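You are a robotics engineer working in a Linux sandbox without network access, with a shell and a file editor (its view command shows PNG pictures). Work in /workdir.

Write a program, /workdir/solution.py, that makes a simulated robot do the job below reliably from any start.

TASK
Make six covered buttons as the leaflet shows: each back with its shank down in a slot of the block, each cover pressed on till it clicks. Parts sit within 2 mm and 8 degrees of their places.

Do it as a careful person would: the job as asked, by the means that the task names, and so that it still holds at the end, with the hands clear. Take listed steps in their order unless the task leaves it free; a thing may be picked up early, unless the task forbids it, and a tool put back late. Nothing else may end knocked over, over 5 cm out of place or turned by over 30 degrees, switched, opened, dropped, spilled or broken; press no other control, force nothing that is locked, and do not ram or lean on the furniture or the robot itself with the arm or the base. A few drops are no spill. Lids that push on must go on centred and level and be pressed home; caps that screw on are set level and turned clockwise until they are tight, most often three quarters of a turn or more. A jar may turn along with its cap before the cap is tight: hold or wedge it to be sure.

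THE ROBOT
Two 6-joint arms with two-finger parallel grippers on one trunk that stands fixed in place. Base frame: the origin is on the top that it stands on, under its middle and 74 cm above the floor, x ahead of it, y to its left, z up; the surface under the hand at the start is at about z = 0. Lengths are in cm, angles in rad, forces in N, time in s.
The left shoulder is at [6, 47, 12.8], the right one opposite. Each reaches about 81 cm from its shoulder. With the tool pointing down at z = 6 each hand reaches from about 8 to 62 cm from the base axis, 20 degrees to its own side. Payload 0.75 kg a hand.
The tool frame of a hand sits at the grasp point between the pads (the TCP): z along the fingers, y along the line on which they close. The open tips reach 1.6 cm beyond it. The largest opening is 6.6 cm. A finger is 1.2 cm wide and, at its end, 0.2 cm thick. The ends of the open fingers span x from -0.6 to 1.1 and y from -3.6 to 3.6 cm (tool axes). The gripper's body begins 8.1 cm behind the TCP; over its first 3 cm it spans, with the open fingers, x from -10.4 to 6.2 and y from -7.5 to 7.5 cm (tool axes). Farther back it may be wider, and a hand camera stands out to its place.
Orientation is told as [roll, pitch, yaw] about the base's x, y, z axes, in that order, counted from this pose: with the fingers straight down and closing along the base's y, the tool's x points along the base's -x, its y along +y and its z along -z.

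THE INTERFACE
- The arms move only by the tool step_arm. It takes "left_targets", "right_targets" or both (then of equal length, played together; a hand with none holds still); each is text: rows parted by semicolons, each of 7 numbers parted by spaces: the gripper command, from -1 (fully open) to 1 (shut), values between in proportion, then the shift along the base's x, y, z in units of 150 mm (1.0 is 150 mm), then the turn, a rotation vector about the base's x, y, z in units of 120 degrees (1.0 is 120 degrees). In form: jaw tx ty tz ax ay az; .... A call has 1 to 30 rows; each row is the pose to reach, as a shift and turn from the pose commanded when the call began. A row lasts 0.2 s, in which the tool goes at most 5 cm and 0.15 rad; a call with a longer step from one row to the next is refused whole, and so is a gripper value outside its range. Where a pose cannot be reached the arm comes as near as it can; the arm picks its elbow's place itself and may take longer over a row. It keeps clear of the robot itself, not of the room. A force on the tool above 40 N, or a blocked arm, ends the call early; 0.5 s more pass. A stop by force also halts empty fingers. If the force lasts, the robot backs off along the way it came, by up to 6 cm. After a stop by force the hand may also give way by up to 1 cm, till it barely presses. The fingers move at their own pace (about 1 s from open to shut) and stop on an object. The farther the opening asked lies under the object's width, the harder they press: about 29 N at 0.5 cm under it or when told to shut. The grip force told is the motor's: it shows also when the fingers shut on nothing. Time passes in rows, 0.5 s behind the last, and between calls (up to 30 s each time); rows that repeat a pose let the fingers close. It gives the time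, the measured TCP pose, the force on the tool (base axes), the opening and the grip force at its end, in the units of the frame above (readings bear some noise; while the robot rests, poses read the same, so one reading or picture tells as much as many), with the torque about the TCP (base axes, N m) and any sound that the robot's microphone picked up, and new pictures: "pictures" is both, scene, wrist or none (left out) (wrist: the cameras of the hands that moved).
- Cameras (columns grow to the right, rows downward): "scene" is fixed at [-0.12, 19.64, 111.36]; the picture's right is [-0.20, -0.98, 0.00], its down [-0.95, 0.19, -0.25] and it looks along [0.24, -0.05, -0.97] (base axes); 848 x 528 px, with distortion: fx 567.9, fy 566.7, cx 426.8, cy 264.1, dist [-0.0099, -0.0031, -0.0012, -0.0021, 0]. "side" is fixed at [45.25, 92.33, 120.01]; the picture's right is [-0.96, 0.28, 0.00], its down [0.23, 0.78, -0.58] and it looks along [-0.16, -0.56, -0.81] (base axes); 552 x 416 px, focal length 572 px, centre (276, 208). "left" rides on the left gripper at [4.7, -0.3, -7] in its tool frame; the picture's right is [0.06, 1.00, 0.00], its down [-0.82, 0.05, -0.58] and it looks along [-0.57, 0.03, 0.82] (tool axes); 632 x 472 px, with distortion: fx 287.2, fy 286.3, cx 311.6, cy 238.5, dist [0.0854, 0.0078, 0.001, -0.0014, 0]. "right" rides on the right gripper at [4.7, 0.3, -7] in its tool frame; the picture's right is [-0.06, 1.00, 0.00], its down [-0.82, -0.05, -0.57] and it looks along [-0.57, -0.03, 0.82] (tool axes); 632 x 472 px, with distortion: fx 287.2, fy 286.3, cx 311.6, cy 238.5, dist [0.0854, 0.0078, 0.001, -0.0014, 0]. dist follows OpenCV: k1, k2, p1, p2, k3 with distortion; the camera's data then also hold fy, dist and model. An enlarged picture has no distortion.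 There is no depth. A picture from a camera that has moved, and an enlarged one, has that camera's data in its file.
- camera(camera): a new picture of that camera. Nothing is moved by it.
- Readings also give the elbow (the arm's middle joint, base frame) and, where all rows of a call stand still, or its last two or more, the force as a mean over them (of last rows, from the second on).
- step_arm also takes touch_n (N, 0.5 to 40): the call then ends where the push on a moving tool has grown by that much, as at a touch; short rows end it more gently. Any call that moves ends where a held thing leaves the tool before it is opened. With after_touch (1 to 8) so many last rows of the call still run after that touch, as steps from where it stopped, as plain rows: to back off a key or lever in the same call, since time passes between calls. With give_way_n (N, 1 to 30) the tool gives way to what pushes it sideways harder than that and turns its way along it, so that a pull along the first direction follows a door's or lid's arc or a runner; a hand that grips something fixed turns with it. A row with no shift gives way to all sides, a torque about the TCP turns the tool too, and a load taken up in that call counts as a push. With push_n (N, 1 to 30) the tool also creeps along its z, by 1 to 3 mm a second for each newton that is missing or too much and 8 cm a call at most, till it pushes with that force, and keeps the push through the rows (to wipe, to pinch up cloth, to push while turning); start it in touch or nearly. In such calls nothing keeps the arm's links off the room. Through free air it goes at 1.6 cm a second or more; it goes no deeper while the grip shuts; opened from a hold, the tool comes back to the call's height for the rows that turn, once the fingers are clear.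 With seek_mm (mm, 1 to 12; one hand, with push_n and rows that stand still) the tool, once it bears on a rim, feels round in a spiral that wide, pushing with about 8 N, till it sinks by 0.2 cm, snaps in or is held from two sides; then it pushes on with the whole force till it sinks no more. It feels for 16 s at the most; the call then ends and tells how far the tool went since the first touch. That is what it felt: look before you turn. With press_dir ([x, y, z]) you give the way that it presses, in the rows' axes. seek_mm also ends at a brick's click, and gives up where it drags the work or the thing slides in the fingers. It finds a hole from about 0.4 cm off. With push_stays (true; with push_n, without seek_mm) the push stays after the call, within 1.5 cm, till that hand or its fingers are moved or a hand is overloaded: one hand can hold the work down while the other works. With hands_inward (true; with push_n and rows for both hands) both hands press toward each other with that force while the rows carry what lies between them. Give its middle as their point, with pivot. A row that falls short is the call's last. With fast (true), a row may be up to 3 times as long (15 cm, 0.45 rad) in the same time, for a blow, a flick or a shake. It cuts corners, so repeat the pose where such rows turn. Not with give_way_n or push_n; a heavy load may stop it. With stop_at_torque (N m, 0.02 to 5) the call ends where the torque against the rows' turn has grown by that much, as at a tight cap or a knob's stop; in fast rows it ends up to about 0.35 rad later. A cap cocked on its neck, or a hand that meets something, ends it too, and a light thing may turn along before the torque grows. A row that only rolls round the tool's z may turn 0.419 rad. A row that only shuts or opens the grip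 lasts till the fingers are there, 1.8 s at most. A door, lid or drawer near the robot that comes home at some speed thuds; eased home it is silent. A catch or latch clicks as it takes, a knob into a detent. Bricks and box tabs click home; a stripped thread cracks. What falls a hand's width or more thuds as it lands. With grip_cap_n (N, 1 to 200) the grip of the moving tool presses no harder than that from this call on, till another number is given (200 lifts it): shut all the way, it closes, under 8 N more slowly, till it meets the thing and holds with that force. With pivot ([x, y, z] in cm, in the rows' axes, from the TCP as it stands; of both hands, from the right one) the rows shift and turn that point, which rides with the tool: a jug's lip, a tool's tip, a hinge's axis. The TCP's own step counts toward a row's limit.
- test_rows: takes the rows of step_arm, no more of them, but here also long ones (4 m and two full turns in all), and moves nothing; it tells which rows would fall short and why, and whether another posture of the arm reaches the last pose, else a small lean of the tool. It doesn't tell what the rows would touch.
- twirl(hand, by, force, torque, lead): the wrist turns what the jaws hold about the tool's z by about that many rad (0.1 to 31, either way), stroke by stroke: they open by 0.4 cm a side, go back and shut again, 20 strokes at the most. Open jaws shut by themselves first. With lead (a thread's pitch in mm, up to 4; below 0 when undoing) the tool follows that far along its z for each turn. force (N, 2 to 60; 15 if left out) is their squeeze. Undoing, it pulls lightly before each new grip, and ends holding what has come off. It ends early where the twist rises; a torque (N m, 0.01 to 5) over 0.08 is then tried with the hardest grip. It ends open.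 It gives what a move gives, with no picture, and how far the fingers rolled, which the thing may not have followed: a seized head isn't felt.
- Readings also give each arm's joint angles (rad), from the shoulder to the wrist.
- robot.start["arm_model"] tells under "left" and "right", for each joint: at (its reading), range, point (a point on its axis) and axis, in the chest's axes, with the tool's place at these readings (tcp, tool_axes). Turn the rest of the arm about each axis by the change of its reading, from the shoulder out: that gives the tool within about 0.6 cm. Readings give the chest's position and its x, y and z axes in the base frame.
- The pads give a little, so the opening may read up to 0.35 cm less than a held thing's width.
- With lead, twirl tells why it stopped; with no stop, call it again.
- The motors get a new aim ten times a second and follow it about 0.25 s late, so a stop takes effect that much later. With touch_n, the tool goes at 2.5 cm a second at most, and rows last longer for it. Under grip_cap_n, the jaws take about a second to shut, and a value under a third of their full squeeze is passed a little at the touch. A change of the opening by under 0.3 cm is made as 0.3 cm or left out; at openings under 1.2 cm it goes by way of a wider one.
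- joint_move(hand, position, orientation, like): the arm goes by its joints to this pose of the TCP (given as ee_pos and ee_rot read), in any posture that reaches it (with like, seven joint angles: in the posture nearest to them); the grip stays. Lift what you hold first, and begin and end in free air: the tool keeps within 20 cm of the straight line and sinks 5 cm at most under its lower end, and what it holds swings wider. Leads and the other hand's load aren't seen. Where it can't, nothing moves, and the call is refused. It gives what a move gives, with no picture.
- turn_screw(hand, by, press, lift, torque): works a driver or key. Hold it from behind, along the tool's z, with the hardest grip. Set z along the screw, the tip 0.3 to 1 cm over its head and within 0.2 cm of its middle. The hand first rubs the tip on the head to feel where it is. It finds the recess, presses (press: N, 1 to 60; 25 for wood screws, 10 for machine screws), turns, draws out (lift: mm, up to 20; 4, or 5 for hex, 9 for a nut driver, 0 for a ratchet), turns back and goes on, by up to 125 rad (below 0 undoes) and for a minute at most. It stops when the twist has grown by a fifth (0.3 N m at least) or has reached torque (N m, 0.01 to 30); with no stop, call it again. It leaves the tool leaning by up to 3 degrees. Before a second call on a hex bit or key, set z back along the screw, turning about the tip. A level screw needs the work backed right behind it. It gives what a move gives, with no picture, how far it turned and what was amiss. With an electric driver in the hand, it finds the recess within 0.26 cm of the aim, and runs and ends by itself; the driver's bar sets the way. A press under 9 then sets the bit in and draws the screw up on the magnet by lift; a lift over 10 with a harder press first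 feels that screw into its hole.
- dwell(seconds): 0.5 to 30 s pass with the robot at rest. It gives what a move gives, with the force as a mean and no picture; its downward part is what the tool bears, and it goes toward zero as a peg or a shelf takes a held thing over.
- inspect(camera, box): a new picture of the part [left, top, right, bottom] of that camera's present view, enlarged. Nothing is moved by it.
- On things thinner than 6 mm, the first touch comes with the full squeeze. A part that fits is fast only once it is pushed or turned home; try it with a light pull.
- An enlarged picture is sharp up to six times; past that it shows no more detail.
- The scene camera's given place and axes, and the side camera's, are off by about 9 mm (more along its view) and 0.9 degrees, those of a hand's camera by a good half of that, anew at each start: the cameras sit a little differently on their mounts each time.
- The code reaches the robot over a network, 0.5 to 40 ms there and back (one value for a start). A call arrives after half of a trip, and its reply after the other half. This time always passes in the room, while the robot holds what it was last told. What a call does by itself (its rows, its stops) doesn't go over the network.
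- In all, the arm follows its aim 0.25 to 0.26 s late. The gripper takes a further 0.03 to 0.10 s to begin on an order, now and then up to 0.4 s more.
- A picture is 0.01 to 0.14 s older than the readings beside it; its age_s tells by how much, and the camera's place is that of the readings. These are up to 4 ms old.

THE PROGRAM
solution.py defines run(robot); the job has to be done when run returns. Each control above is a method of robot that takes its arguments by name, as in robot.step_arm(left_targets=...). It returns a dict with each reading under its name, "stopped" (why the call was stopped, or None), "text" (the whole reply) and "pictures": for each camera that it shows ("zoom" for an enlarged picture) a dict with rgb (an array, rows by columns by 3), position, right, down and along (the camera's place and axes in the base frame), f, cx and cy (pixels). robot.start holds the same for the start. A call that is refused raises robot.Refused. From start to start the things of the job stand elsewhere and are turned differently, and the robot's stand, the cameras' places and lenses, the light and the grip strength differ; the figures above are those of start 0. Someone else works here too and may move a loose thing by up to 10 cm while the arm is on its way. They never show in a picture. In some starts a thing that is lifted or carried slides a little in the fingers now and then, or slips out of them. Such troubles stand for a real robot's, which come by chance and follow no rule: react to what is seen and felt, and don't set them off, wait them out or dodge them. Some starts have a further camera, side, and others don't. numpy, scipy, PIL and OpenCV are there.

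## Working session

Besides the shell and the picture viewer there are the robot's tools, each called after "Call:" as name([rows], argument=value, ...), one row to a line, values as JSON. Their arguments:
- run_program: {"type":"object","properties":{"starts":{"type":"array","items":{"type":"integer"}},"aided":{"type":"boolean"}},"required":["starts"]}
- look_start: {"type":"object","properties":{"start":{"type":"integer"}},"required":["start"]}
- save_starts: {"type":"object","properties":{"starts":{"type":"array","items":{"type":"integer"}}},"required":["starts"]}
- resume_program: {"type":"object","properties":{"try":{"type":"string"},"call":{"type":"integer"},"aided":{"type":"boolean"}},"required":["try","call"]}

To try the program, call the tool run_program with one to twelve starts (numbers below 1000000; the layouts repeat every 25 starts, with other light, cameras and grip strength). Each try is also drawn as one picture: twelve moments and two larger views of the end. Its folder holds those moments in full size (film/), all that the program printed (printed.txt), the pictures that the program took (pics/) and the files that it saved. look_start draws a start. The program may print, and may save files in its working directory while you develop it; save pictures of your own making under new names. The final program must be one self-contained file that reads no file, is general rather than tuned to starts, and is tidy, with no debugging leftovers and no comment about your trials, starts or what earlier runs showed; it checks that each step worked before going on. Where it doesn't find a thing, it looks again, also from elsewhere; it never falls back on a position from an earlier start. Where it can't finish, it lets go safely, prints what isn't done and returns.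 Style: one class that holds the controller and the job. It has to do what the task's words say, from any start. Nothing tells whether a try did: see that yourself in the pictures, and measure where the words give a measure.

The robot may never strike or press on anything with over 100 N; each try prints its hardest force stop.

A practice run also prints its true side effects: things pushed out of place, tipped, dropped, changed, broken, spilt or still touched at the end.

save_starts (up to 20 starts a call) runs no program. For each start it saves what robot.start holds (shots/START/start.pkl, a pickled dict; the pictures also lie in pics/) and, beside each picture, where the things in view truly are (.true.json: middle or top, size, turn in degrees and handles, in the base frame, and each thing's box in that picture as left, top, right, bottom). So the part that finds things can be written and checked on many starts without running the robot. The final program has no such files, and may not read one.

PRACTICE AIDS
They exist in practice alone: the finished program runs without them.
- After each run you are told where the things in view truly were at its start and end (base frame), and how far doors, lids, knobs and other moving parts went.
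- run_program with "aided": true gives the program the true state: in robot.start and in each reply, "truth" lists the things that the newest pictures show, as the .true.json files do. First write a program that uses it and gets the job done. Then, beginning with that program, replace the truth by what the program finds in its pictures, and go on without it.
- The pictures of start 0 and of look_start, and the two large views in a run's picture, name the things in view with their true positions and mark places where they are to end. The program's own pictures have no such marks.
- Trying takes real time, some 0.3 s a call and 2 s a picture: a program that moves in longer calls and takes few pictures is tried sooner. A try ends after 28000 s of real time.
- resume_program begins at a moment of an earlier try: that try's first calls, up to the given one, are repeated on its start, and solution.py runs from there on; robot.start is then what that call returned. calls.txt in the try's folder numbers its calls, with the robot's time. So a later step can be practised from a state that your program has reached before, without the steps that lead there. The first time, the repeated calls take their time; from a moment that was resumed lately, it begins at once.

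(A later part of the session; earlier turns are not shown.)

Call:
run_program(starts=[593220,4402,811003,822108,833211,844312,855413,866514,877615,888716,899817,910918])

```text
start 593220: the program ran to its end; ended at 740 s after 435 calls; force stops 0; side effects: none; picture: runs/025_start593220/film.png
truly, at the start (base frame, cm): large button back middle [30.9, 55.1, 1.6], turned -135.0 degrees; large button back middle [38.5, 44.6, 1.6], turned -2.0 degrees; large button back middle [18.9, 14.1, 0.8], turned -129.0 degrees; small button back middle [38.7, 51.8, 1.6], turned -2.0 degrees; small button back middle [16.6, 36.7, 0.8], turned 21.0 degrees; small button back middle [21.1, 49.8, 0.8], turned 160.0 degrees; blue button cover middle [22.8, -5.2, 0.7], turned 20.0 degrees; yellow button cover middle [25.3, -22.1, 0.7], turned -133.0 degrees; red button cover middle [55.3, -18.2, 0.7], turned -9.0 degrees; green button cover middle [31.2, -12.3, 1.5], turned -89.0 degrees; pink button cover middle [39.1, -5.0, 1.5], turned -89.0 degrees; orange button cover middle [33.1, 4.8, 1.5], turned 11.0 degrees; cover board middle [35.1, -5.0, 0.4], turned -89.0 degrees; button block middle [33.7, 19.0, 1.0], turned -90.0 degrees; button leaflet middle [56.8, 19.0, 13.3], turned -87.0 degrees; back board middle [34.5, 44.7, 0.8], turned -92.0 degrees
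truly, at the end (base frame, cm): large button back middle [36.8, 25.9, 2.0], turned -90.0 degrees; large button back middle [36.8, 19.0, 2.0], turned 90.0 degrees; large button back middle [36.8, 12.3, 2.0], turned -90.0 degrees; small button back middle [30.2, 19.0, 2.0], turned -89.0 degrees; small button back middle [30.2, 12.2, 2.0], turned 90.0 degrees; small button back middle [30.2, 25.8, 2.0], turned 90.0 degrees; blue button cover middle [36.8, 25.9, 2.8], turned 35.0 degrees; yellow button cover middle [36.8, 19.0, 2.8], turned -72.0 degrees; red button cover middle [36.8, 12.3, 2.8], turned 52.0 degrees; green button cover middle [30.2, 25.8, 2.8], turned 1.0 degrees; pink button cover middle [30.2, 19.0, 2.8], turned -75.0 degrees; orange button cover middle [30.2, 12.2, 2.8], turned 12.0 degrees; orange neckerchief middle [36.4, -42.3, 2.0], its own corners [[34.8, -55.5, 0.1], [40.9, -42.4, 0.1], [42.8, -28.0, 0.1], [24.0, -40.4, 0.1]], 24% lying open; back board middle [34.4, 44.7, 0.8], turned -92.0 degrees; button block middle [33.7, 19.0, 1.0], turned -90.0 degrees; yellow t-shirt middle [32.5, 83.0, 2.2], its own corners (two of the hem, then the upper outer ends) [[37.5, 85.4, 0.3], [32.1, 82.4, 0.2], [29.2, 89.2, 0.1], [36.9, 71.5, 0.1]], the middle of its top edge [27.9, 79.5, 0.2], 22% lying open
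All six buttons are made.
743 s real, 94 pictures

start 4402: the program ran to its end; ended at 820 s after 467 calls; force stops 0; side effects: none; picture: runs/025_start4402/film.png
truly, at the start (base frame, cm): large button back middle [13.5, 4.4, 0.8], turned -90.0 degrees; large button back middle [32.7, 34.0, 1.6], turned 0.0 degrees; large button back middle [45.0, 46.4, 0.8], turned 114.0 degrees; small button back middle [32.7, 41.2, 1.6], turned 0.0 degrees; small button back middle [17.9, 13.9, 0.8], turned 166.0 degrees; small button back middle [21.3, 34.0, 1.6], turned 6.0 degrees; blue button cover middle [38.6, -17.0, 1.1], turned 26.0 degrees; yellow button cover middle [28.9, -7.9, 1.5], turned -153.0 degrees; red button cover middle [8.9, -2.0, 0.7], turned 90.0 degrees; green button cover middle [24.7, -23.2, 1.5], turned -90.0 degrees; pink button cover middle [32.7, -16.0, 1.5], turned -90.0 degrees; orange button cover middle [14.6, -17.0, 0.7], turned -68.0 degrees; button leaflet middle [50.4, 9.6, 13.3], turned -95.0 degrees; cover board middle [28.7, -16.0, 0.4], turned -90.0 degrees; button block middle [28.7, 9.0, 1.0], turned -90.0 degrees; back board middle [28.7, 34.0, 0.8], turned -90.0 degrees
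truly, at the end (base frame, cm): large button back middle [31.8, 2.2, 2.0], turned -90.0 degrees; large button back middle [31.8, 9.1, 2.0], turned 90.0 degrees; large button back middle [31.8, 15.8, 2.0], turned 90.0 degrees; small button back middle [25.2, 15.8, 2.0], turned 90.0 degrees; small button back middle [25.2, 2.2, 2.0], turned -90.0 degrees; small button back middle [25.2, 9.0, 2.0], turned -90.0 degrees; blue button cover middle [31.8, 15.8, 2.8], turned -64.0 degrees; yellow button cover middle [31.8, 9.1, 2.8], turned -153.0 degrees; red button cover middle [31.8, 2.2, 2.8], turned 59.0 degrees; green button cover middle [25.2, 15.8, 2.8], turned -45.0 degrees; pink button cover middle [25.2, 9.0, 2.8], turned -46.0 degrees; orange button cover middle [25.2, 2.2, 2.8], turned -39.0 degrees; orange neckerchief middle [31.4, -52.4, 2.0], its own corners [[29.7, -65.5, 0.1], [35.9, -52.5, 0.1], [37.8, -38.0, 0.1], [19.0, -50.4, 0.1]], 24% lying open; back board middle [28.7, 34.0, 0.8], turned -90.0 degrees; yellow t-shirt middle [27.5, 73.0, 2.2], its own corners (two of the hem, then the upper outer ends) [[32.5, 75.3, 0.3], [27.1, 72.4, 0.2], [24.3, 79.2, 0.1], [31.9, 61.5, 0.1]], the middle of its top edge [23.0, 69.5, 0.2], 22% lying open; cover board middle [28.7, -16.0, 0.4], turned -90.0 degrees
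All six buttons are made.
857 s real, 95 pictures

start 811003: the program ran to its end; ended at 829 s after 496 calls; force stops 0; side effects: none; picture: runs/025_start811003/film.png
truly, at the start (base frame, cm): large button back middle [56.6, 41.7, 0.8], turned 140.0 degrees; large button back middle [37.7, 39.0, 1.6], turned 0.0 degrees; large button back middle [16.0, 7.2, 0.8], turned -46.0 degrees; small button back middle [37.7, 46.2, 1.6], turned 0.0 degrees; small button back middle [32.8, 30.0, 1.5], turned 62.0 degrees; small button back middle [46.9, 61.2, 0.8], turned -85.0 degrees; blue button cover middle [58.7, -13.9, 0.7], turned -154.0 degrees; yellow button cover middle [20.2, 17.4, 0.7], turned 130.0 degrees; red button cover middle [17.9, -24.8, 0.7], turned 63.0 degrees; green button cover middle [29.8, -19.6, 1.5], turned -89.0 degrees; pink button cover middle [37.6, -12.2, 1.5], turned -89.0 degrees; orange button cover middle [40.1, -3.3, 1.5], turned -50.0 degrees; cover board middle [33.6, -12.3, 0.4], turned -89.0 degrees; button block middle [33.7, 14.0, 1.0], turned -90.0 degrees; back board middle [33.7, 39.0, 0.8], turned -90.0 degrees; button leaflet middle [57.5, 12.7, 13.3], turned -84.0 degrees
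truly, at the end (base frame, cm): large button back middle [36.8, 14.0, 2.0], turned 90.0 degrees; large button back middle [36.8, 7.1, 2.0], turned 90.0 degrees; small button back middle [30.2, 14.0, 2.0], turned 90.0 degrees; small button back middle [30.2, 7.2, 2.0], turned 90.0 degrees; small button back middle [30.2, 20.8, 2.0], turned -90.0 degrees; blue button cover middle [36.8, 20.8, 2.8], turned 57.0 degrees; yellow button cover middle [36.8, 14.0, 2.8], turned 145.0 degrees; red button cover middle [36.8, 7.1, 2.8], turned 138.0 degrees; green button cover middle [30.2, 20.8, 2.8], turned -28.0 degrees; pink button cover middle [30.2, 14.0, 2.8], turned -43.0 degrees; orange button cover middle [30.2, 7.2, 2.8], turned -48.0 degrees; orange neckerchief middle [36.4, -47.4, 2.0], its own corners [[34.7, -60.5, 0.1], [40.9, -47.5, 0.1], [42.8, -33.0, 0.1], [24.0, -45.4, 0.1]], 24% lying open; back board middle [33.6, 39.0, 0.8], turned -90.0 degrees; yellow t-shirt middle [32.5, 78.0, 2.2], its own corners (two of the hem, then the upper outer ends) [[37.5, 80.3, 0.3], [32.1, 77.4, 0.2], [29.3, 84.2, 0.1], [36.9, 66.5, 0.1]], the middle of its top edge [28.0, 74.5, 0.2], 22% lying open; button block middle [33.7, 14.0, 1.0], turned -90.0 degrees; cover board middle [33.4, -12.3, 0.4], turned -88.0 degrees
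All six buttons are made.
803 s real, 96 pictures

start 822108: the program ran to its end; ended at 902 s after 533 calls; force stops 0; side effects: none; picture: runs/025_start822108/film.png
truly, at the start (base frame, cm): large button back middle [17.9, 21.5, 0.8], turned 152.0 degrees; large button back middle [37.3, 41.1, 1.6], turned -6.0 degrees; large button back middle [25.6, 33.6, 1.6], turned 27.0 degrees; small button back middle [38.0, 48.3, 1.6], turned -6.0 degrees; small button back middle [52.0, 43.2, 0.8], turned 14.0 degrees; small button back middle [39.2, 32.2, 1.5], turned 101.0 degrees; blue button cover middle [47.0, -13.2, 0.7], turned -6.0 degrees; yellow button cover middle [21.4, -7.1, 0.7], turned -24.0 degrees; red button cover middle [20.6, 10.6, 0.7], turned 4.0 degrees; green button cover middle [29.7, -18.2, 1.5], turned -90.0 degrees; pink button cover middle [37.7, -11.0, 1.5], turned -90.0 degrees; orange button cover middle [49.7, -22.2, 0.7], turned 45.0 degrees; cover board middle [33.7, -11.0, 0.4], turned -90.0 degrees; back board middle [33.3, 41.5, 0.8], turned -96.0 degrees; button block middle [33.7, 14.0, 1.0], turned -90.0 degrees; button leaflet middle [54.5, 14.5, 13.3], turned -90.0 degrees
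truly, at the end (base frame, cm): large button back middle [36.8, 7.2, 2.0], turned -90.0 degrees; large button back middle [36.8, 20.8, 2.0], turned 90.0 degrees; large button back middle [36.8, 14.0, 2.0], turned -90.0 degrees; small button back middle [30.2, 20.8, 2.0], turned -90.0 degrees; small button back middle [30.2, 14.0, 2.0], turned -90.0 degrees; small button back middle [30.2, 7.1, 2.0], turned -90.0 degrees; blue button cover middle [36.8, 20.8, 2.8], turned 174.0 degrees; yellow button cover middle [36.8, 14.0, 2.8], turned -24.0 degrees; red button cover middle [36.8, 7.2, 2.8], turned 21.0 degrees; green button cover middle [30.2, 20.8, 2.8], turned -32.0 degrees; pink button cover middle [30.2, 14.0, 2.8], turned -47.0 degrees; orange button cover middle [30.2, 7.1, 2.8], turned 91.0 degrees; orange neckerchief middle [36.4, -47.4, 2.0], its own corners [[34.7, -60.5, 0.1], [40.9, -47.5, 0.1], [42.8, -33.0, 0.1], [24.0, -45.4, 0.1]], 24% lying open; back board middle [33.3, 41.5, 0.8], turned -96.0 degrees; yellow t-shirt middle [32.5, 78.0, 2.2], its own corners (two of the hem, then the upper outer ends) [[37.5, 80.3, 0.3], [32.1, 77.4, 0.2], [29.3, 84.2, 0.1], [36.9, 66.5, 0.1]], the middle of its top edge [28.0, 74.5, 0.2], 22% lying open; button block middle [33.7, 14.0, 1.0], turned -90.0 degrees
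All six buttons are made.
879 s real, 98 pictures

start 833211: the program ran to its end; ended at 887 s after 521 calls; force stops 0; side effects: none; picture: runs/025_start833211/film.png
truly, at the start (base frame, cm): large button back middle [49.3, 53.0, 0.8], turned -54.0 degrees; large button back middle [37.7, 39.0, 1.6], turned 0.0 degrees; large button back middle [26.9, 29.5, 1.6], turned -33.0 degrees; small button back middle [37.7, 46.2, 1.6], turned 0.0 degrees; small button back middle [19.8, 6.1, 0.8], turned 90.0 degrees; small button back middle [56.3, 49.4, 0.8], turned 148.0 degrees; blue button cover middle [53.9, -25.4, 0.7], turned -114.0 degrees; yellow button cover middle [15.5, -5.7, 0.7], turned -143.0 degrees; red button cover middle [20.0, -17.5, 0.7], turned 14.0 degrees; green button cover middle [29.7, -18.2, 1.5], turned -90.0 degrees; pink button cover middle [37.7, -11.0, 1.5], turned -90.0 degrees; orange button cover middle [59.0, -18.4, 0.7], turned -87.0 degrees; cover board middle [33.7, -11.0, 0.4], turned -90.0 degrees; button block middle [33.7, 14.0, 1.0], turned -90.0 degrees; back board middle [33.7, 39.0, 0.8], turned -90.0 degrees; button leaflet middle [57.3, 11.8, 13.3], turned -78.0 degrees
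truly, at the end (base frame, cm): large button back middle [36.8, 14.0, 2.0], turned -90.0 degrees; large button back middle [36.8, 7.2, 2.0], turned 90.0 degrees; small button back middle [30.2, 14.0, 2.0], turned 91.0 degrees; small button back middle [30.2, 7.2, 2.0], turned 90.0 degrees; small button back middle [30.2, 20.8, 2.0], turned 90.0 degrees; blue button cover middle [36.8, 20.9, 2.8], turned -53.0 degrees; yellow button cover middle [36.8, 14.0, 2.8], turned -113.0 degrees; red button cover middle [36.8, 7.2, 2.8], turned 44.0 degrees; green button cover middle [30.2, 20.8, 2.8], turned -29.0 degrees; pink button cover middle [30.2, 14.0, 2.8], turned -45.0 degrees; orange button cover middle [30.2, 7.2, 2.8], turned -42.0 degrees; orange neckerchief middle [36.4, -47.3, 2.0], its own corners [[34.8, -60.5, 0.1], [40.9, -47.4, 0.1], [42.8, -33.0, 0.1], [24.0, -45.4, 0.1]], 24% lying open; back board middle [33.7, 39.0, 0.8], turned -90.0 degrees; yellow t-shirt middle [32.5, 78.0, 2.2], its own corners (two of the hem, then the upper outer ends) [[37.5, 80.4, 0.3], [32.1, 77.4, 0.2], [29.2, 84.2, 0.1], [36.9, 66.5, 0.1]], the middle of its top edge [28.0, 74.5, 0.2], 22% lying open; button block middle [33.7, 14.0, 1.0], turned -90.0 degrees; cover board middle [33.7, -11.0, 0.4], turned -90.0 degrees
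All six buttons are made.
860 s real, 98 pictures

start 844312: the program ran to its end; ended at 1086 s after 620 calls; force stops 0; side effects: none; picture: runs/025_start844312/film.png
truly, at the start (base frame, cm): large button back middle [22.1, 49.5, 1.6], turned -79.0 degrees; large button back middle [32.7, 39.0, 1.6], turned 0.0 degrees; large button back middle [15.0, 9.6, 0.8], turned 7.0 degrees; small button back middle [32.7, 46.2, 1.6], turned 0.0 degrees; small button back middle [17.4, 32.6, 0.8], turned -118.0 degrees; small button back middle [39.8, 54.0, 0.8], turned 84.0 degrees; blue button cover middle [11.6, -20.6, 0.7], turned -24.0 degrees; yellow button cover middle [15.2, -6.4, 0.7], turned 37.0 degrees; red button cover middle [31.9, -21.9, 1.5], turned 49.0 degrees; green button cover middle [24.7, -18.2, 1.5], turned -90.0 degrees; pink button cover middle [32.7, -11.0, 1.5], turned -90.0 degrees; orange button cover middle [48.5, -12.3, 0.7], turned -116.0 degrees; orange neckerchief middle [31.4, -47.4, 2.0], its own corners [[29.7, -60.5, 0.1], [35.9, -47.5, 0.1], [37.8, -33.0, 0.1], [19.0, -45.4, 0.1]], 24% lying open; back board middle [28.7, 39.0, 0.8], turned -90.0 degrees; button block middle [28.7, 14.0, 1.0], turned -90.0 degrees; button leaflet middle [50.7, 14.7, 13.3], turned -94.0 degrees
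truly, at the end (base frame, cm): large button back middle [31.8, 20.7, 2.0], turned 90.0 degrees; large button back middle [31.8, 14.0, 2.0], turned 90.0 degrees; large button back middle [31.8, 7.2, 2.0], turned 90.0 degrees; small button back middle [25.2, 14.0, 2.0], turned -90.0 degrees; small button back middle [25.2, 20.8, 2.0], turned 90.0 degrees; blue button cover middle [31.8, 20.7, 2.8], turned 22.0 degrees; yellow button cover middle [31.8, 14.0, 2.8], turned 52.0 degrees; red button cover middle [31.8, 7.2, 2.8], turned 78.0 degrees; green button cover middle [25.2, 20.8, 2.8], turned -30.0 degrees; pink button cover middle [25.2, 14.0, 2.8], turned -90.0 degrees; orange button cover middle [25.2, 7.2, 2.8], turned 35.0 degrees; orange neckerchief middle [31.4, -47.4, 2.0], its own corners [[29.7, -60.5, 0.1], [35.9, -47.5, 0.1], [37.8, -33.0, 0.1], [19.0, -45.4, 0.1]], 24% lying open; back board middle [28.6, 39.0, 0.8], turned -90.0 degrees; yellow t-shirt middle [27.5, 78.0, 2.2], its own corners (two of the hem, then the upper outer ends) [[32.5, 80.3, 0.3], [27.1, 77.4, 0.2], [24.3, 84.2, 0.1], [31.9, 66.5, 0.1]], the middle of its top edge [23.0, 74.5, 0.2], 22% lying open; button block middle [28.7, 14.0, 1.0], turned -90.0 degrees; button leaflet middle [50.7, 14.7, 13.3], turned -94.0 degrees
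Setback: the large back is not where it was seen.
Setback: the large back is not where it was seen.
All six buttons are made.
1073 s real, 124 pictures

start 855413: the program ran to its end; ended at 826 s after 487 calls; force stops 0; side effects: none; picture: runs/025_start855413/film.png
truly, at the start (base frame, cm): large button back middle [43.5, 38.7, 0.8], turned -49.0 degrees; large button back middle [32.7, 34.0, 1.6], turned 0.0 degrees; large button back middle [13.3, 18.6, 0.8], turned 164.0 degrees; small button back middle [32.7, 41.2, 1.6], turned 0.0 degrees; small button back middle [14.6, 26.0, 0.8], turned 30.0 degrees; small button back middle [24.9, 43.8, 1.5], turned -152.0 degrees; blue button cover middle [54.3, -23.8, 0.7], turned -29.0 degrees; yellow button cover middle [19.5, -8.2, 1.2], turned -170.0 degrees; red button cover middle [11.7, -11.8, 0.7], turned 63.0 degrees; green button cover middle [24.7, -23.2, 1.5], turned -90.0 degrees; pink button cover middle [32.7, -16.0, 1.5], turned -90.0 degrees; orange button cover middle [35.1, -6.9, 1.5], turned 125.0 degrees; cover board middle [28.7, -16.0, 0.4], turned -90.0 degrees; button block middle [28.7, 9.0, 1.0], turned -90.0 degrees; button leaflet middle [50.6, 7.9, 13.3], turned -91.0 degrees; back board middle [28.7, 34.0, 0.8], turned -90.0 degrees
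truly, at the end (base frame, cm): large button back middle [31.8, 15.8, 2.0], turned -90.0 degrees; large button back middle [31.8, 9.0, 2.0], turned 90.0 degrees; large button back middle [31.8, 2.3, 2.0], turned -90.0 degrees; small button back middle [25.2, 9.1, 2.0], turned -90.0 degrees; small button back middle [25.2, 2.3, 2.0], turned 90.0 degrees; small button back middle [25.2, 15.9, 2.0], turned -90.0 degrees; blue button cover middle [31.8, 15.8, 2.8], turned -58.0 degrees; yellow button cover middle [31.8, 9.0, 2.8], turned -96.0 degrees; red button cover middle [31.8, 2.3, 2.8], turned 93.0 degrees; green button cover middle [25.2, 15.9, 2.8], turned -45.0 degrees; pink button cover middle [25.2, 9.1, 2.8], turned -44.0 degrees; orange button cover middle [25.2, 2.3, 2.8], turned -86.0 degrees; orange neckerchief middle [31.4, -52.3, 2.0], its own corners [[29.8, -65.5, 0.1], [35.9, -52.4, 0.1], [37.8, -38.0, 0.1], [19.0, -50.4, 0.1]], 24% lying open; back board middle [28.6, 34.0, 0.8], turned -90.0 degrees; yellow t-shirt middle [27.5, 73.0, 2.2], its own corners (two of the hem, then the upper outer ends) [[32.5, 75.4, 0.3], [27.1, 72.4, 0.2], [24.2, 79.2, 0.1], [31.9, 61.5, 0.1]], the middle of its top edge [23.0, 69.5, 0.2], 22% lying open; cover board middle [28.7, -16.0, 0.4], turned -90.0 degrees
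All six buttons are made.
818 s real, 94 pictures

start 866514: the program ran to its end; ended at 794 s after 482 calls; force stops 0; side effects: none; picture: runs/025_start866514/film.png
truly, at the start (base frame, cm): large button back middle [19.4, 31.7, 0.8], turned -170.0 degrees; large button back middle [37.7, 39.0, 1.6], turned 0.0 degrees; large button back middle [32.8, 28.8, 1.6], turned -65.0 degrees; small button back middle [37.7, 46.2, 1.6], turned 0.0 degrees; small button back middle [38.3, 56.3, 0.8], turned 141.0 degrees; small button back middle [26.4, 48.8, 1.6], turned -124.0 degrees; blue button cover middle [12.2, 2.2, 0.7], turned -88.0 degrees; yellow button cover middle [27.5, -1.1, 1.4], turned 93.0 degrees; red button cover middle [50.9, -18.5, 0.7], turned 65.0 degrees; green button cover middle [28.8, -18.0, 1.5], turned -97.0 degrees; pink button cover middle [37.7, -11.9, 1.5], turned -97.0 degrees; orange button cover middle [19.4, 7.1, 0.7], turned 126.0 degrees; cover board middle [33.7, -11.4, 0.4], turned -97.0 degrees; button block middle [33.7, 14.0, 1.0], turned -90.0 degrees; button leaflet middle [58.3, 11.4, 13.3], turned -94.0 degrees; back board middle [33.7, 39.0, 0.8], turned -90.0 degrees
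truly, at the end (base frame, cm): large button back middle [36.8, 13.9, 2.0], turned -90.0 degrees; large button back middle [36.8, 20.7, 2.0], turned 90.0 degrees; large button back middle [36.8, 7.2, 2.0], turned -90.0 degrees; small button back middle [30.2, 7.2, 2.0], turned 90.0 degrees; small button back middle [30.2, 20.8, 2.0], turned 89.0 degrees; small button back middle [30.2, 13.9, 2.0], turned -90.0 degrees; blue button cover middle [36.8, 20.7, 2.8], turned -104.0 degrees; yellow button cover middle [36.8, 13.9, 2.8], turned 78.0 degrees; red button cover middle [36.8, 7.2, 2.8], turned -145.0 degrees; green button cover middle [30.2, 20.8, 2.8], turned -37.0 degrees; pink button cover middle [30.2, 13.9, 2.8], turned -38.0 degrees; orange button cover middle [30.2, 7.2, 2.8], turned 138.0 degrees; orange neckerchief middle [36.4, -47.4, 2.0], its own corners [[34.7, -60.5, 0.1], [40.9, -47.5, 0.1], [42.8, -33.0, 0.1], [24.0, -45.4, 0.1]], 24% lying open; back board middle [34.1, 38.6, 0.8], turned -90.0 degrees; yellow t-shirt middle [32.5, 78.0, 2.2], its own corners (two of the hem, then the upper outer ends) [[37.5, 80.3, 0.3], [32.1, 77.4, 0.2], [29.3, 84.2, 0.1], [36.9, 66.5, 0.1]], the middle of its top edge [28.0, 74.5, 0.2], 22% lying open; button block middle [33.7, 14.0, 1.0], turned -90.0 degrees
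All six buttons are made.
816 s real, 94 pictures

start 877615: the program ran to its end; ended at 892 s after 532 calls; force stops 0; side effects: none; picture: runs/025_start877615/film.png
truly, at the start (base frame, cm): large button back middle [47.1, 37.4, 0.8], turned -170.0 degrees; large button back middle [37.7, 34.0, 1.6], turned 0.0 degrees; large button back middle [14.7, 19.0, 0.8], turned -132.0 degrees; small button back middle [37.7, 41.2, 1.6], turned 0.0 degrees; small button back middle [58.0, 42.6, 0.8], turned 170.0 degrees; small button back middle [40.1, 58.8, 0.8], turned 144.0 degrees; blue button cover middle [54.3, -19.7, 0.7], turned -154.0 degrees; yellow button cover middle [18.4, 3.0, 0.7], turned -176.0 degrees; red button cover middle [29.7, -16.0, 1.5], turned -90.0 degrees; green button cover middle [29.7, -23.2, 1.5], turned -90.0 degrees; pink button cover middle [37.7, -16.0, 1.5], turned -90.0 degrees; orange button cover middle [47.3, -20.3, 0.7], turned -176.0 degrees; button block middle [33.7, 9.0, 1.0], turned -90.0 degrees; cover board middle [33.7, -16.0, 0.4], turned -90.0 degrees; back board middle [33.7, 34.0, 0.8], turned -90.0 degrees; button leaflet middle [56.9, 11.0, 13.3], turned -95.0 degrees
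truly, at the end (base frame, cm): large button back middle [36.8, 15.9, 2.0], turned -90.0 degrees; large button back middle [36.8, 9.0, 2.0], turned 90.0 degrees; large button back middle [36.8, 2.3, 2.0], turned -90.0 degrees; small button back middle [30.2, 2.2, 2.0], turned 90.0 degrees; small button back middle [30.2, 9.0, 2.0], turned 90.0 degrees; small button back middle [30.2, 15.8, 2.0], turned 90.0 degrees; blue button cover middle [36.8, 15.9, 2.8], turned -3.0 degrees; yellow button cover middle [36.8, 9.0, 2.8], turned -146.0 degrees; red button cover middle [36.8, 2.3, 2.8], turned -74.0 degrees; green button cover middle [30.2, 15.8, 2.8], turned -45.0 degrees; pink button cover middle [30.2, 9.0, 2.8], turned -43.0 degrees; orange button cover middle [30.2, 2.2, 2.8], turned -132.0 degrees; orange neckerchief middle [36.4, -52.4, 2.0], its own corners [[34.7, -65.5, 0.1], [40.9, -52.5, 0.1], [42.8, -38.0, 0.1], [24.0, -50.4, 0.1]], 24% lying open; back board middle [33.7, 34.0, 0.8], turned -90.0 degrees; yellow t-shirt middle [32.5, 73.0, 2.2], its own corners (two of the hem, then the upper outer ends) [[37.5, 75.3, 0.3], [32.1, 72.4, 0.2], [29.3, 79.2, 0.1], [36.9, 61.5, 0.1]], the middle of its top edge [28.0, 69.5, 0.2], 22% lying open; cover board middle [33.7, -16.0, 0.4], turned -90.0 degrees
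All six buttons are made.
880 s real, 98 pictures

start 888716: the program ran to its end; ended at 1117 s after 650 calls; force stops 0; side effects: none; picture: runs/025_start888716/film.png
truly, at the start (base frame, cm): large button back middle [50.7, 48.5, 0.8], turned 112.0 degrees; large button back middle [32.7, 34.0, 1.6], turned 0.0 degrees; large button back middle [28.6, 57.4, 0.8], turned 42.0 degrees; small button back middle [32.7, 41.2, 1.6], turned 0.0 degrees; small button back middle [20.8, 36.6, 1.6], turned 125.0 degrees; small button back middle [48.3, 42.3, 0.8], turned 63.0 degrees; blue button cover middle [16.3, -26.3, 0.7], turned -10.0 degrees; yellow button cover middle [11.0, 0.5, 0.7], turned -13.0 degrees; red button cover middle [14.6, -7.1, 0.7], turned -137.0 degrees; green button cover middle [24.7, -23.2, 1.5], turned -90.0 degrees; pink button cover middle [32.7, -16.0, 1.5], turned -90.0 degrees; orange button cover middle [52.6, -21.5, 0.7], turned -8.0 degrees; cover board middle [28.7, -16.0, 0.4], turned -90.0 degrees; button block middle [28.7, 9.0, 1.0], turned -90.0 degrees; button leaflet middle [51.9, 9.3, 13.3], turned -94.0 degrees; back board middle [28.7, 34.0, 0.8], turned -90.0 degrees
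truly, at the end (base frame, cm): large button back middle [31.8, 9.0, 2.0], turned 90.0 degrees; large button back middle [31.8, 2.2, 2.0], turned 90.0 degrees; large button back middle [31.8, 15.8, 2.0], turned 90.0 degrees; small button back middle [25.2, 9.0, 2.0], turned 90.0 degrees; small button back middle [25.2, 2.2, 2.0], turned 90.0 degrees; small button back middle [25.2, 15.8, 2.0], turned 90.0 degrees; blue button cover middle [31.8, 15.8, 2.8], turned 59.0 degrees; yellow button cover middle [31.8, 9.0, 2.8], turned -44.0 degrees; red button cover middle [31.8, 2.2, 2.8], turned -122.0 degrees; green button cover middle [25.2, 15.8, 2.8], turned -45.0 degrees; pink button cover middle [25.2, 9.0, 2.8], turned -47.0 degrees; orange button cover middle [25.2, 2.2, 2.8], turned 129.0 degrees; orange neckerchief middle [31.4, -52.3, 2.0], its own corners [[29.8, -65.5, 0.1], [35.9, -52.4, 0.1], [37.8, -38.0, 0.1], [19.0, -50.4, 0.1]], 24% lying open; back board middle [28.8, 34.0, 0.8], turned -90.0 degrees; yellow t-shirt middle [27.5, 73.0, 2.2], its own corners (two of the hem, then the upper outer ends) [[32.5, 75.4, 0.3], [27.1, 72.4, 0.2], [24.2, 79.2, 0.1], [31.9, 61.5, 0.1]], the middle of its top edge [23.0, 69.5, 0.2], 22% lying open; cover board middle [28.7, -16.0, 0.4], turned -90.0 degrees
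Setback: the left arm was stopped: stopped in row 11 (left hand): the held thing left the tool; the commanded pose is now the measured one.
All six buttons are made.
1110 s real, 114 pictures

start 899817: the program ran to its end; ended at 846 s after 502 calls; force stops 0; side effects: none; picture: runs/025_start899817/film.png
truly, at the start (base frame, cm): large button back middle [46.4, 53.0, 0.8], turned 135.0 degrees; large button back middle [32.7, 34.0, 1.6], turned 0.0 degrees; large button back middle [23.4, 32.2, 1.6], turned -155.0 degrees; small button back middle [32.7, 41.2, 1.6], turned 0.0 degrees; small button back middle [43.2, 41.3, 0.8], turned -37.0 degrees; small button back middle [36.4, 26.7, 1.6], turned 85.0 degrees; blue button cover middle [15.0, -17.8, 0.7], turned -123.0 degrees; yellow button cover middle [34.7, -6.5, 1.5], turned 45.0 degrees; red button cover middle [12.6, -25.4, 0.7], turned -61.0 degrees; green button cover middle [25.1, -22.2, 1.5], turned -91.0 degrees; pink button cover middle [33.3, -15.2, 1.5], turned -91.0 degrees; orange button cover middle [15.6, 12.6, 0.7], turned -161.0 degrees; orange neckerchief middle [31.4, -52.4, 2.0], its own corners [[29.7, -65.5, 0.1], [35.9, -52.5, 0.1], [37.8, -38.0, 0.1], [19.0, -50.4, 0.1]], 24% lying open; back board middle [28.7, 34.0, 0.8], turned -90.0 degrees; yellow t-shirt middle [27.5, 73.0, 2.2], its own corners (two of the hem, then the upper outer ends) [[32.5, 75.3, 0.3], [27.1, 72.4, 0.2], [24.3, 79.2, 0.1], [31.9, 61.5, 0.1]], the middle of its top edge [23.0, 69.5, 0.2], 22% lying open; cover board middle [29.3, -15.1, 0.4], turned -91.0 degrees
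truly, at the end (base frame, cm): large button back middle [31.8, 15.8, 2.0], turned 90.0 degrees; large button back middle [31.8, 8.9, 2.0], turned 90.0 degrees; large button back middle [31.8, 2.2, 2.0], turned -90.0 degrees; small button back middle [25.2, 9.0, 2.0], turned 88.0 degrees; small button back middle [25.2, 15.8, 2.0], turned -90.0 degrees; small button back middle [25.2, 2.2, 2.0], turned 89.0 degrees; blue button cover middle [31.8, 15.8, 2.8], turned -77.0 degrees; yellow button cover middle [31.8, 8.9, 2.8], turned 44.0 degrees; red button cover middle [31.8, 2.2, 2.8], turned -31.0 degrees; green button cover middle [25.2, 15.8, 2.8], turned -32.0 degrees; pink button cover middle [25.2, 9.0, 2.8], turned -46.0 degrees; orange button cover middle [25.2, 2.2, 2.8], turned -145.0 degrees; orange neckerchief middle [31.4, -52.4, 2.0], its own corners [[29.7, -65.5, 0.1], [35.9, -52.5, 0.1], [37.8, -38.0, 0.1], [19.0, -50.4, 0.1]], 24% lying open; back board middle [28.0, 34.0, 0.8], turned -90.0 degrees; yellow t-shirt middle [27.5, 73.0, 2.2], its own corners (two of the hem, then the upper outer ends) [[32.5, 75.3, 0.3], [27.1, 72.4, 0.2], [24.3, 79.2, 0.1], [31.9, 61.5, 0.1]], the middle of its top edge [23.0, 69.5, 0.2], 22% lying open; cover board middle [29.3, -15.1, 0.4], turned -91.0 degrees
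All six buttons are made.
858 s real, 96 pictures

start 910918: the program ran to its end; ended at 820 s after 491 calls; force stops 0; side effects: none; picture: runs/025_start910918/film.png
truly, at the start (base frame, cm): large button back middle [50.5, 50.6, 0.8], turned 81.0 degrees; large button back middle [37.7, 39.0, 1.6], turned 0.0 degrees; large button back middle [19.9, 36.5, 0.8], turned 158.0 degrees; small button back middle [37.7, 46.2, 1.6], turned 0.0 degrees; small button back middle [28.5, 30.1, 1.6], turned 83.0 degrees; small button back middle [16.8, 10.3, 0.8], turned -11.0 degrees; blue button cover middle [50.6, -14.1, 0.7], turned 74.0 degrees; yellow button cover middle [16.9, -2.2, 0.7], turned 47.0 degrees; red button cover middle [22.1, -24.2, 0.7], turned -24.0 degrees; green button cover middle [31.1, -17.7, 1.5], turned -90.0 degrees; pink button cover middle [39.0, -10.5, 1.5], turned -90.0 degrees; orange button cover middle [34.4, -4.9, 1.5], turned -67.0 degrees; cover board middle [35.0, -10.5, 0.4], turned -90.0 degrees; button block middle [33.7, 14.0, 1.0], turned -90.0 degrees; back board middle [33.7, 39.0, 0.8], turned -90.0 degrees; button leaflet middle [57.8, 13.9, 13.3], turned -93.0 degrees
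truly, at the end (base frame, cm): large button back middle [36.8, 20.8, 2.0], turned 90.0 degrees; large button back middle [36.8, 7.2, 2.0], turned 90.0 degrees; large button back middle [36.8, 13.9, 2.0], turned 90.0 degrees; small button back middle [30.2, 20.7, 2.0], turned 90.0 degrees; small button back middle [30.2, 7.1, 2.0], turned 90.0 degrees; small button back middle [30.2, 14.0, 2.0], turned 90.0 degrees; blue button cover middle [36.8, 20.8, 2.8], turned -135.0 degrees; yellow button cover middle [36.8, 13.9, 2.8], turned 77.0 degrees; red button cover middle [36.8, 7.2, 2.8], turned -8.0 degrees; green button cover middle [30.2, 20.7, 2.8], turned -30.0 degrees; pink button cover middle [30.2, 14.0, 2.8], turned -44.0 degrees; orange button cover middle [30.2, 7.1, 2.8], turned -66.0 degrees; orange neckerchief middle [36.4, -47.4, 2.0], its own corners [[34.7, -60.5, 0.1], [40.9, -47.5, 0.1], [42.8, -33.0, 0.1], [24.0, -45.4, 0.1]], 24% lying open; back board middle [33.8, 39.0, 0.8], turned -90.0 degrees; yellow t-shirt middle [32.5, 78.0, 2.2], its own corners (two of the hem, then the upper outer ends) [[37.5, 80.3, 0.3], [32.1, 77.4, 0.2], [29.3, 84.2, 0.1], [36.9, 66.5, 0.1]], the middle of its top edge [28.0, 74.5, 0.2], 22% lying open; button block middle [33.7, 14.0, 1.0], turned -90.0 degrees
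All six buttons are made.
816 s real, 95 pictures
```

```bash
cd /workdir && grep -B5 -A5 "SETBACK" runs/025_start844312/log.txt | cut -c1-520; echo; grep -B6 -A8 "SETBACK" runs/025_start888716/log.txt | cut -c1-260; grep -c turn_over runs/025*/log.txt | grep -v ":0"; grep -h " ! " runs/025*/log.txt | grep -v "'snap'" | cut -c1-220 | head -20
```

```text
22  plan_grasp(left, large back[14.13  8.62  1.5 ]t0y97m0.93) -> (0.01, [14.17  8.29  2.3 ]t0y-83) 
22  plan_grasp(right, large back[14.13  8.62  1.5 ]t0y97m0.93) -> (0.03, [14.08  8.94  2.3 ]t0y97) 
22  pick(left, large back[14.13  8.62  1.5 ]t0y97m0.93) @122s
22   plan_grasp(left, large back[14.13  8.62  1.5 ]t0y97m0.93, (0, -0.15, 0.15, -0.30, 0.30, -0.45, 0.45, -0.60, 0.60)) -> (0.01, [14.17  8.29  2.3 ]t0y-83) 
25   glance(left, [14.13  8.62  1.5 ], 8) -> () 
26   pick(left, large back[14.13  8.62  1.5 ]t0y97m0.93) SETBACK the large back is not where it was seen pic15 gaps 6.6 6.6
26 survey() @135s
29  find_block(pic16, (15, -10), (48, 38)) -> [26.95 12.63  4.76]t1y0 
36 survey() ->  (yellow cover[14.42 -7.63  1.4 ]t0y-0m0.97, small back[39.38 54.46  1.5 ]t0y-6m0.97, orange cover[ 48.59 -13.46   1.4 ]t0y-0m0.97, green cover[ 24.19 -19.62   2.2 ]t0y-0m0.95, small back[16.39 32.19  1.5 ]t0y-28m0.94, small back[32.12 46.4   2.3 ]t0y91m0.94, blue cover[ 10.85 -22.11   1.4 ]t0y-0m0.94, large back[21.17 49.58  2.3 ]t0y11m0.93, large back[32.14 38.98  2.3 ]t0y91m0.93, pink cover[ 32.36 -12.23   2.2 ]t0y-0m0.92, red cover[ 31.6  -23.35   2.2 ]t0y-0m0.91, large back[16.64 15.83  1.5 ]t0y
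      TRUTH 
36 do_step(large back, 2) @175s
--
156  plan_grasp(left, large back[15.  14.   1.4]t0y-0m1.00) -> (0.13, [15.33 14.    2.2 ]t0y-0) 
156  plan_grasp(right, large back[15.  14.   1.4]t0y-0m1.00) -> (2.56, [14.95 13.95  2.24]t17y45) 
156  pick(left, large back[15.  14.   1.4]t0y-0m1.00) @334s
156   plan_grasp(left, large back[15.  14.   1.4]t0y-0m1.00, (0, -0.15, 0.15, -0.30, 0.30, -0.45, 0.45, -0.60, 0.60)) -> (0.13, [15.33 14.    2.2 ]t0y-0) 
159   glance(left, [15.  14.   1.4], 8) -> () 
160   pick(left, large back[15.  14.   1.4]t0y-0m1.00) SETBACK the large back is not where it was seen pic38 gaps 6.6 6.6
160 survey() @341s
163  find_block(pic39, (15, -10), (48, 38)) -> [26.95 12.63  4.75]t1y0 
170 survey() ->  (yellow cover[14.42 -7.63  1.4 ]t0y-0m0.97, orange cover[ 48.59 -13.46   1.4 ]t0y-0m0.97, small back[39.38 54.46  1.5 ]t0y-6m0.97, green cover[ 24.19 -19.62   2.2 ]t0y-0m0.96, small back[16.39 32.19  1.5 ]t0y-28m0.94, blue cover[ 10.85 -22.11   1.4 ]t0y-0m0.94, small back[32.12 46.4   2.3 ]t0y91m0.94, large back[21.17 49.58  2.3 ]t0y11m0.93, large back[32.16 39.    2.3 ]t0y91m0.93, pink cover[ 32.36 -12.23   2.2 ]t0y-0m0.92, red cover[ 31.6  -23.35   2.2 ]t0y-0m0.92) leaflet [40.99 14.18  0.  ]t0y-
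      TRUTH 
170 do_step(large back, 1) @382s

91   plan_grasp(left, large back[28.24 57.78  1.63]t4y132m0.93, (0, -0.15, 0.15, -0.30, 0.30, -0.45, 0.45, -0.60, 0.60)) -> (0.35, [28.51 57.53  2.41]t4y-48) 
93   refit(pic25, large back, [28.24 57.78  1.63]t4y132) -> [28.48 57.72  1.64]t3y132 
96   nudge(left, [-0.03 -0.1  -0.  ]) ->  [28.75 57.5   2.4 ]t3y-48
97   set_gap(left, 0) ->  3.86 [28.72 57.49  2.37]t3y-48 room 11.4
98  insert(0) @241s
99     ! {'stopped': 'stopped in row 11 (left hand): the held thing left the tool; the commanded pose is now the measured one', 'stopped in row 11 (left hand)': 'the held thing left the tool; the commanded pose is now the measured one'}
99   insert(0) SETBACK the left arm was stopped: stopped in row 11 (left hand): the held thing left the tool; the commanded pose is now the measured one pic25 gaps 0.0 6.6
100 set_gap(left, 0) ->  0.0 [30.12 39.92  7.2 ]t2y-38 room 11.8
101 set_gap(left, 5.30) ->  5.31 [30.12 39.92  7.2 ]t2y-38 room 11.8
102 survey() @245s
104  find_block(pic26, (15, -10), (48, 38)) -> [29.03  8.67  3.62]t2y0 
111 survey() ->  (large back[28.11 46.7   1.5 ]t0y-39m0.98, orange cover[ 52.99 -21.9    1.4 ]t0y-0m0.97, green cover[ 24.85 -23.92   2.2 ]t0y0m0.96, yellow cover[10.76 -0.06  1.4 ]t0y0m0.96, pink cover[ 32.92 -16.56   2.2 ]t0y-0m0.95, blue cover[ 16.33 -27.17
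      TRUTH 
111 do_step(large back, 0) @289s
111  plan_grasp(left, large back[28.11 46.7   1.5 ]t0y-39m0.98) -> (2.01, [28.15 46.37  2.3 ]t0y-84) 
runs/025_start844312/log.txt:2
runs/025_start888716/log.txt:2
99     ! {'stopped': 'stopped in row 11 (left hand): the held thing left the tool; the commanded pose is now the measured one', 'stopped in row 11 (left hand)': 'the held thing left the tool; the commanded pose is now th
```

View /workdir/runs/025_start888716/film.png

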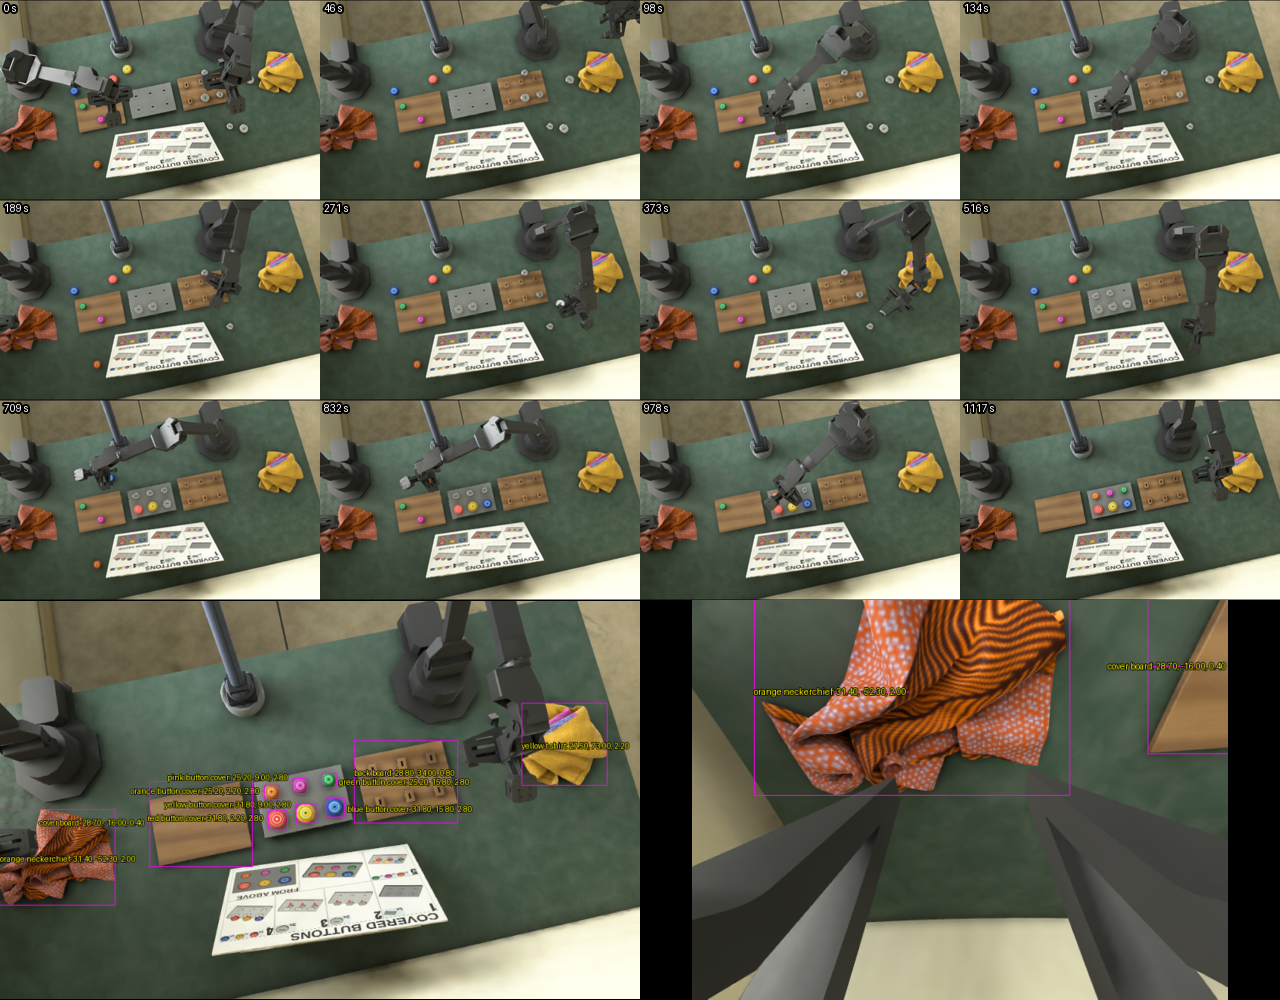

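```bash
cd /workdir && ls src dev && grep -n "turn_over\|glance\|sweep\|SETBACK" runs/025_start844312/log.txt | head -60; echo; grep -n "turn_over\|SETBACK" runs/025_start888716/log.txt | head
```

```text
dev:
base.py
calcover.py
collect.py
crops.py
dbg1.py
dbg2.py
drops.py
ds.py
ed.py
evalfit.py
evalscene.py
exp1.py
exp2.py
exp3.py
flipper.py
flips.py
flips2.py
inject.py
layouts.py
leaf.py
lib.py
meas_block.py
meas_finger.py
meas_finger2.py
meas_finger3.py
meas_kin.py
meas_parts.py
meas_parts2.py
mkbench.py
plot2.py
plot3.py
plot4.py
probe.py
slides.py
spy.py
t1.py
t10.py
t11.py
t12.py
t2.py
t3.py
t4.py
t5.py
t6.py
t7.py
t8.py
t9.py
test_detect.py
test_scene.py
tex.py
unused.py
wrap.py

src:
00_head.py
10_pictures.py
12_things.py
14_parts.py
20_arm.py
22_motion.py
30_survey.py
40_job.py
19:25   glance(left, [14.13  8.62  1.5 ], 8) -> () 
20:26   pick(left, large back[14.13  8.62  1.5 ]t0y97m0.93) SETBACK the large back is not where it was seen pic15 gaps 6.6 6.6
30:39   glance(left, [16.64 15.83  1.5 ], 8) -> (upturned large back[16.75 15.88  1.35]t21y-0m0.84) 
35:46  turn_over() @192s
47:58    glance(left, [14.94 15.55  1.28], 8) -> (large back[14.53 15.58  1.09]t24y85m0.75) 
71:86   glance(left, [15.  15.5  1.4], 8) -> (upturned large back[15.06 14.41  0.99]t1y0m0.94) 
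75:92  turn_over() @253s
89:106    glance(left, [15.02 14.13  0.87], 8) -> (upturned large back[14.67 14.22  0.3 ]t5y-0m0.91) 
111:131   glance(left, [15.  14.   1.4], 8) -> (large back[13.6  12.41  1.61]t24y-10m0.85) 
141:159   glance(left, [15.  14.   1.4], 8) -> () 
142:160   pick(left, large back[15.  14.   1.4]t0y-0m1.00) SETBACK the large back is not where it was seen pic38 gaps 6.6 6.6
152:173   glance(left, [32.16 39.    2.3 ], 8) -> (large back[32.64 38.7   2.34]t1y91m0.88) 
176:193   glance(left, [21.17 49.58  2.3 ], 8) -> (large back[22.03 49.17  1.93]t1y12m0.84) 
204:219   glance(left, [16.39 32.19  1.5 ], 8) -> (small back[16.76 31.8   1.42]t1y-27m0.88) 
230:241   glance(left, [32.12 46.4   2.3 ], 8) -> (small back[32.66 46.09  2.25]t0y91m0.91) 
256:263   glance(left, [39.38 54.46  1.5 ], 8) -> (small back[39.83 54.19  1.61]t2y-5m0.89) 
282:286   glance(right, [ 31.6  -23.35   2.2 ], 8) -> (green cover[ 24.23 -18.71   1.76]t0y-0m0.98, red cover[ 31.37 -22.56   1.8 ]t0y0m0.94) 
301:310   glance(left, [15.24  3.28  1.24], 8) -> (red cover[15.2   3.16  1.44]t1y0m0.95) 
342:350   glance(left, [14.42 -7.63  1.4 ], 8) -> (yellow cover[14.39 -7.08  1.36]t1y-0m0.98) 
376:382   glance(right, [ 10.85 -22.11   1.4 ], 8) -> (blue cover[ 10.71 -21.15   0.95]t1y-0m0.96) 
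396:407   glance(left, [13.47 -8.42  1.17], 8) -> (blue cover[13.42 -8.73  1.38]t1y0m0.98) 
436:447   glance(right, [ 48.59 -13.46   1.4 ], 8) -> (orange cover[ 48.22 -13.07   1.35]t1y0m0.99) 
458:475   glance(left, [15.07 -6.96  1.16], 8) -> (orange cover[15.04 -7.24  1.41]t2y0m0.98) 
492:509   glance(left, [ 32.36 -12.23   2.2 ], 8) -> (pink cover[ 32.26 -11.65   2.58]t1y0m0.95) 
530:547   glance(right, [ 24.23 -18.71   1.76], 8) -> (green cover[ 24.02 -18.8    1.77]t0y0m0.98) 
550:573   glance(left, [13.47 -8.58  1.02], 8) -> (green cover[13.51 -8.79  1.43]t1y0m0.96) 

98:99   insert(0) SETBACK the left arm was stopped: stopped in row 11 (left hand): the held thing left the tool; the commanded pose is now the measured one pic25 gaps 0.0 6.6
115:121  turn_over() @308s
155:166  turn_over() @366s
```

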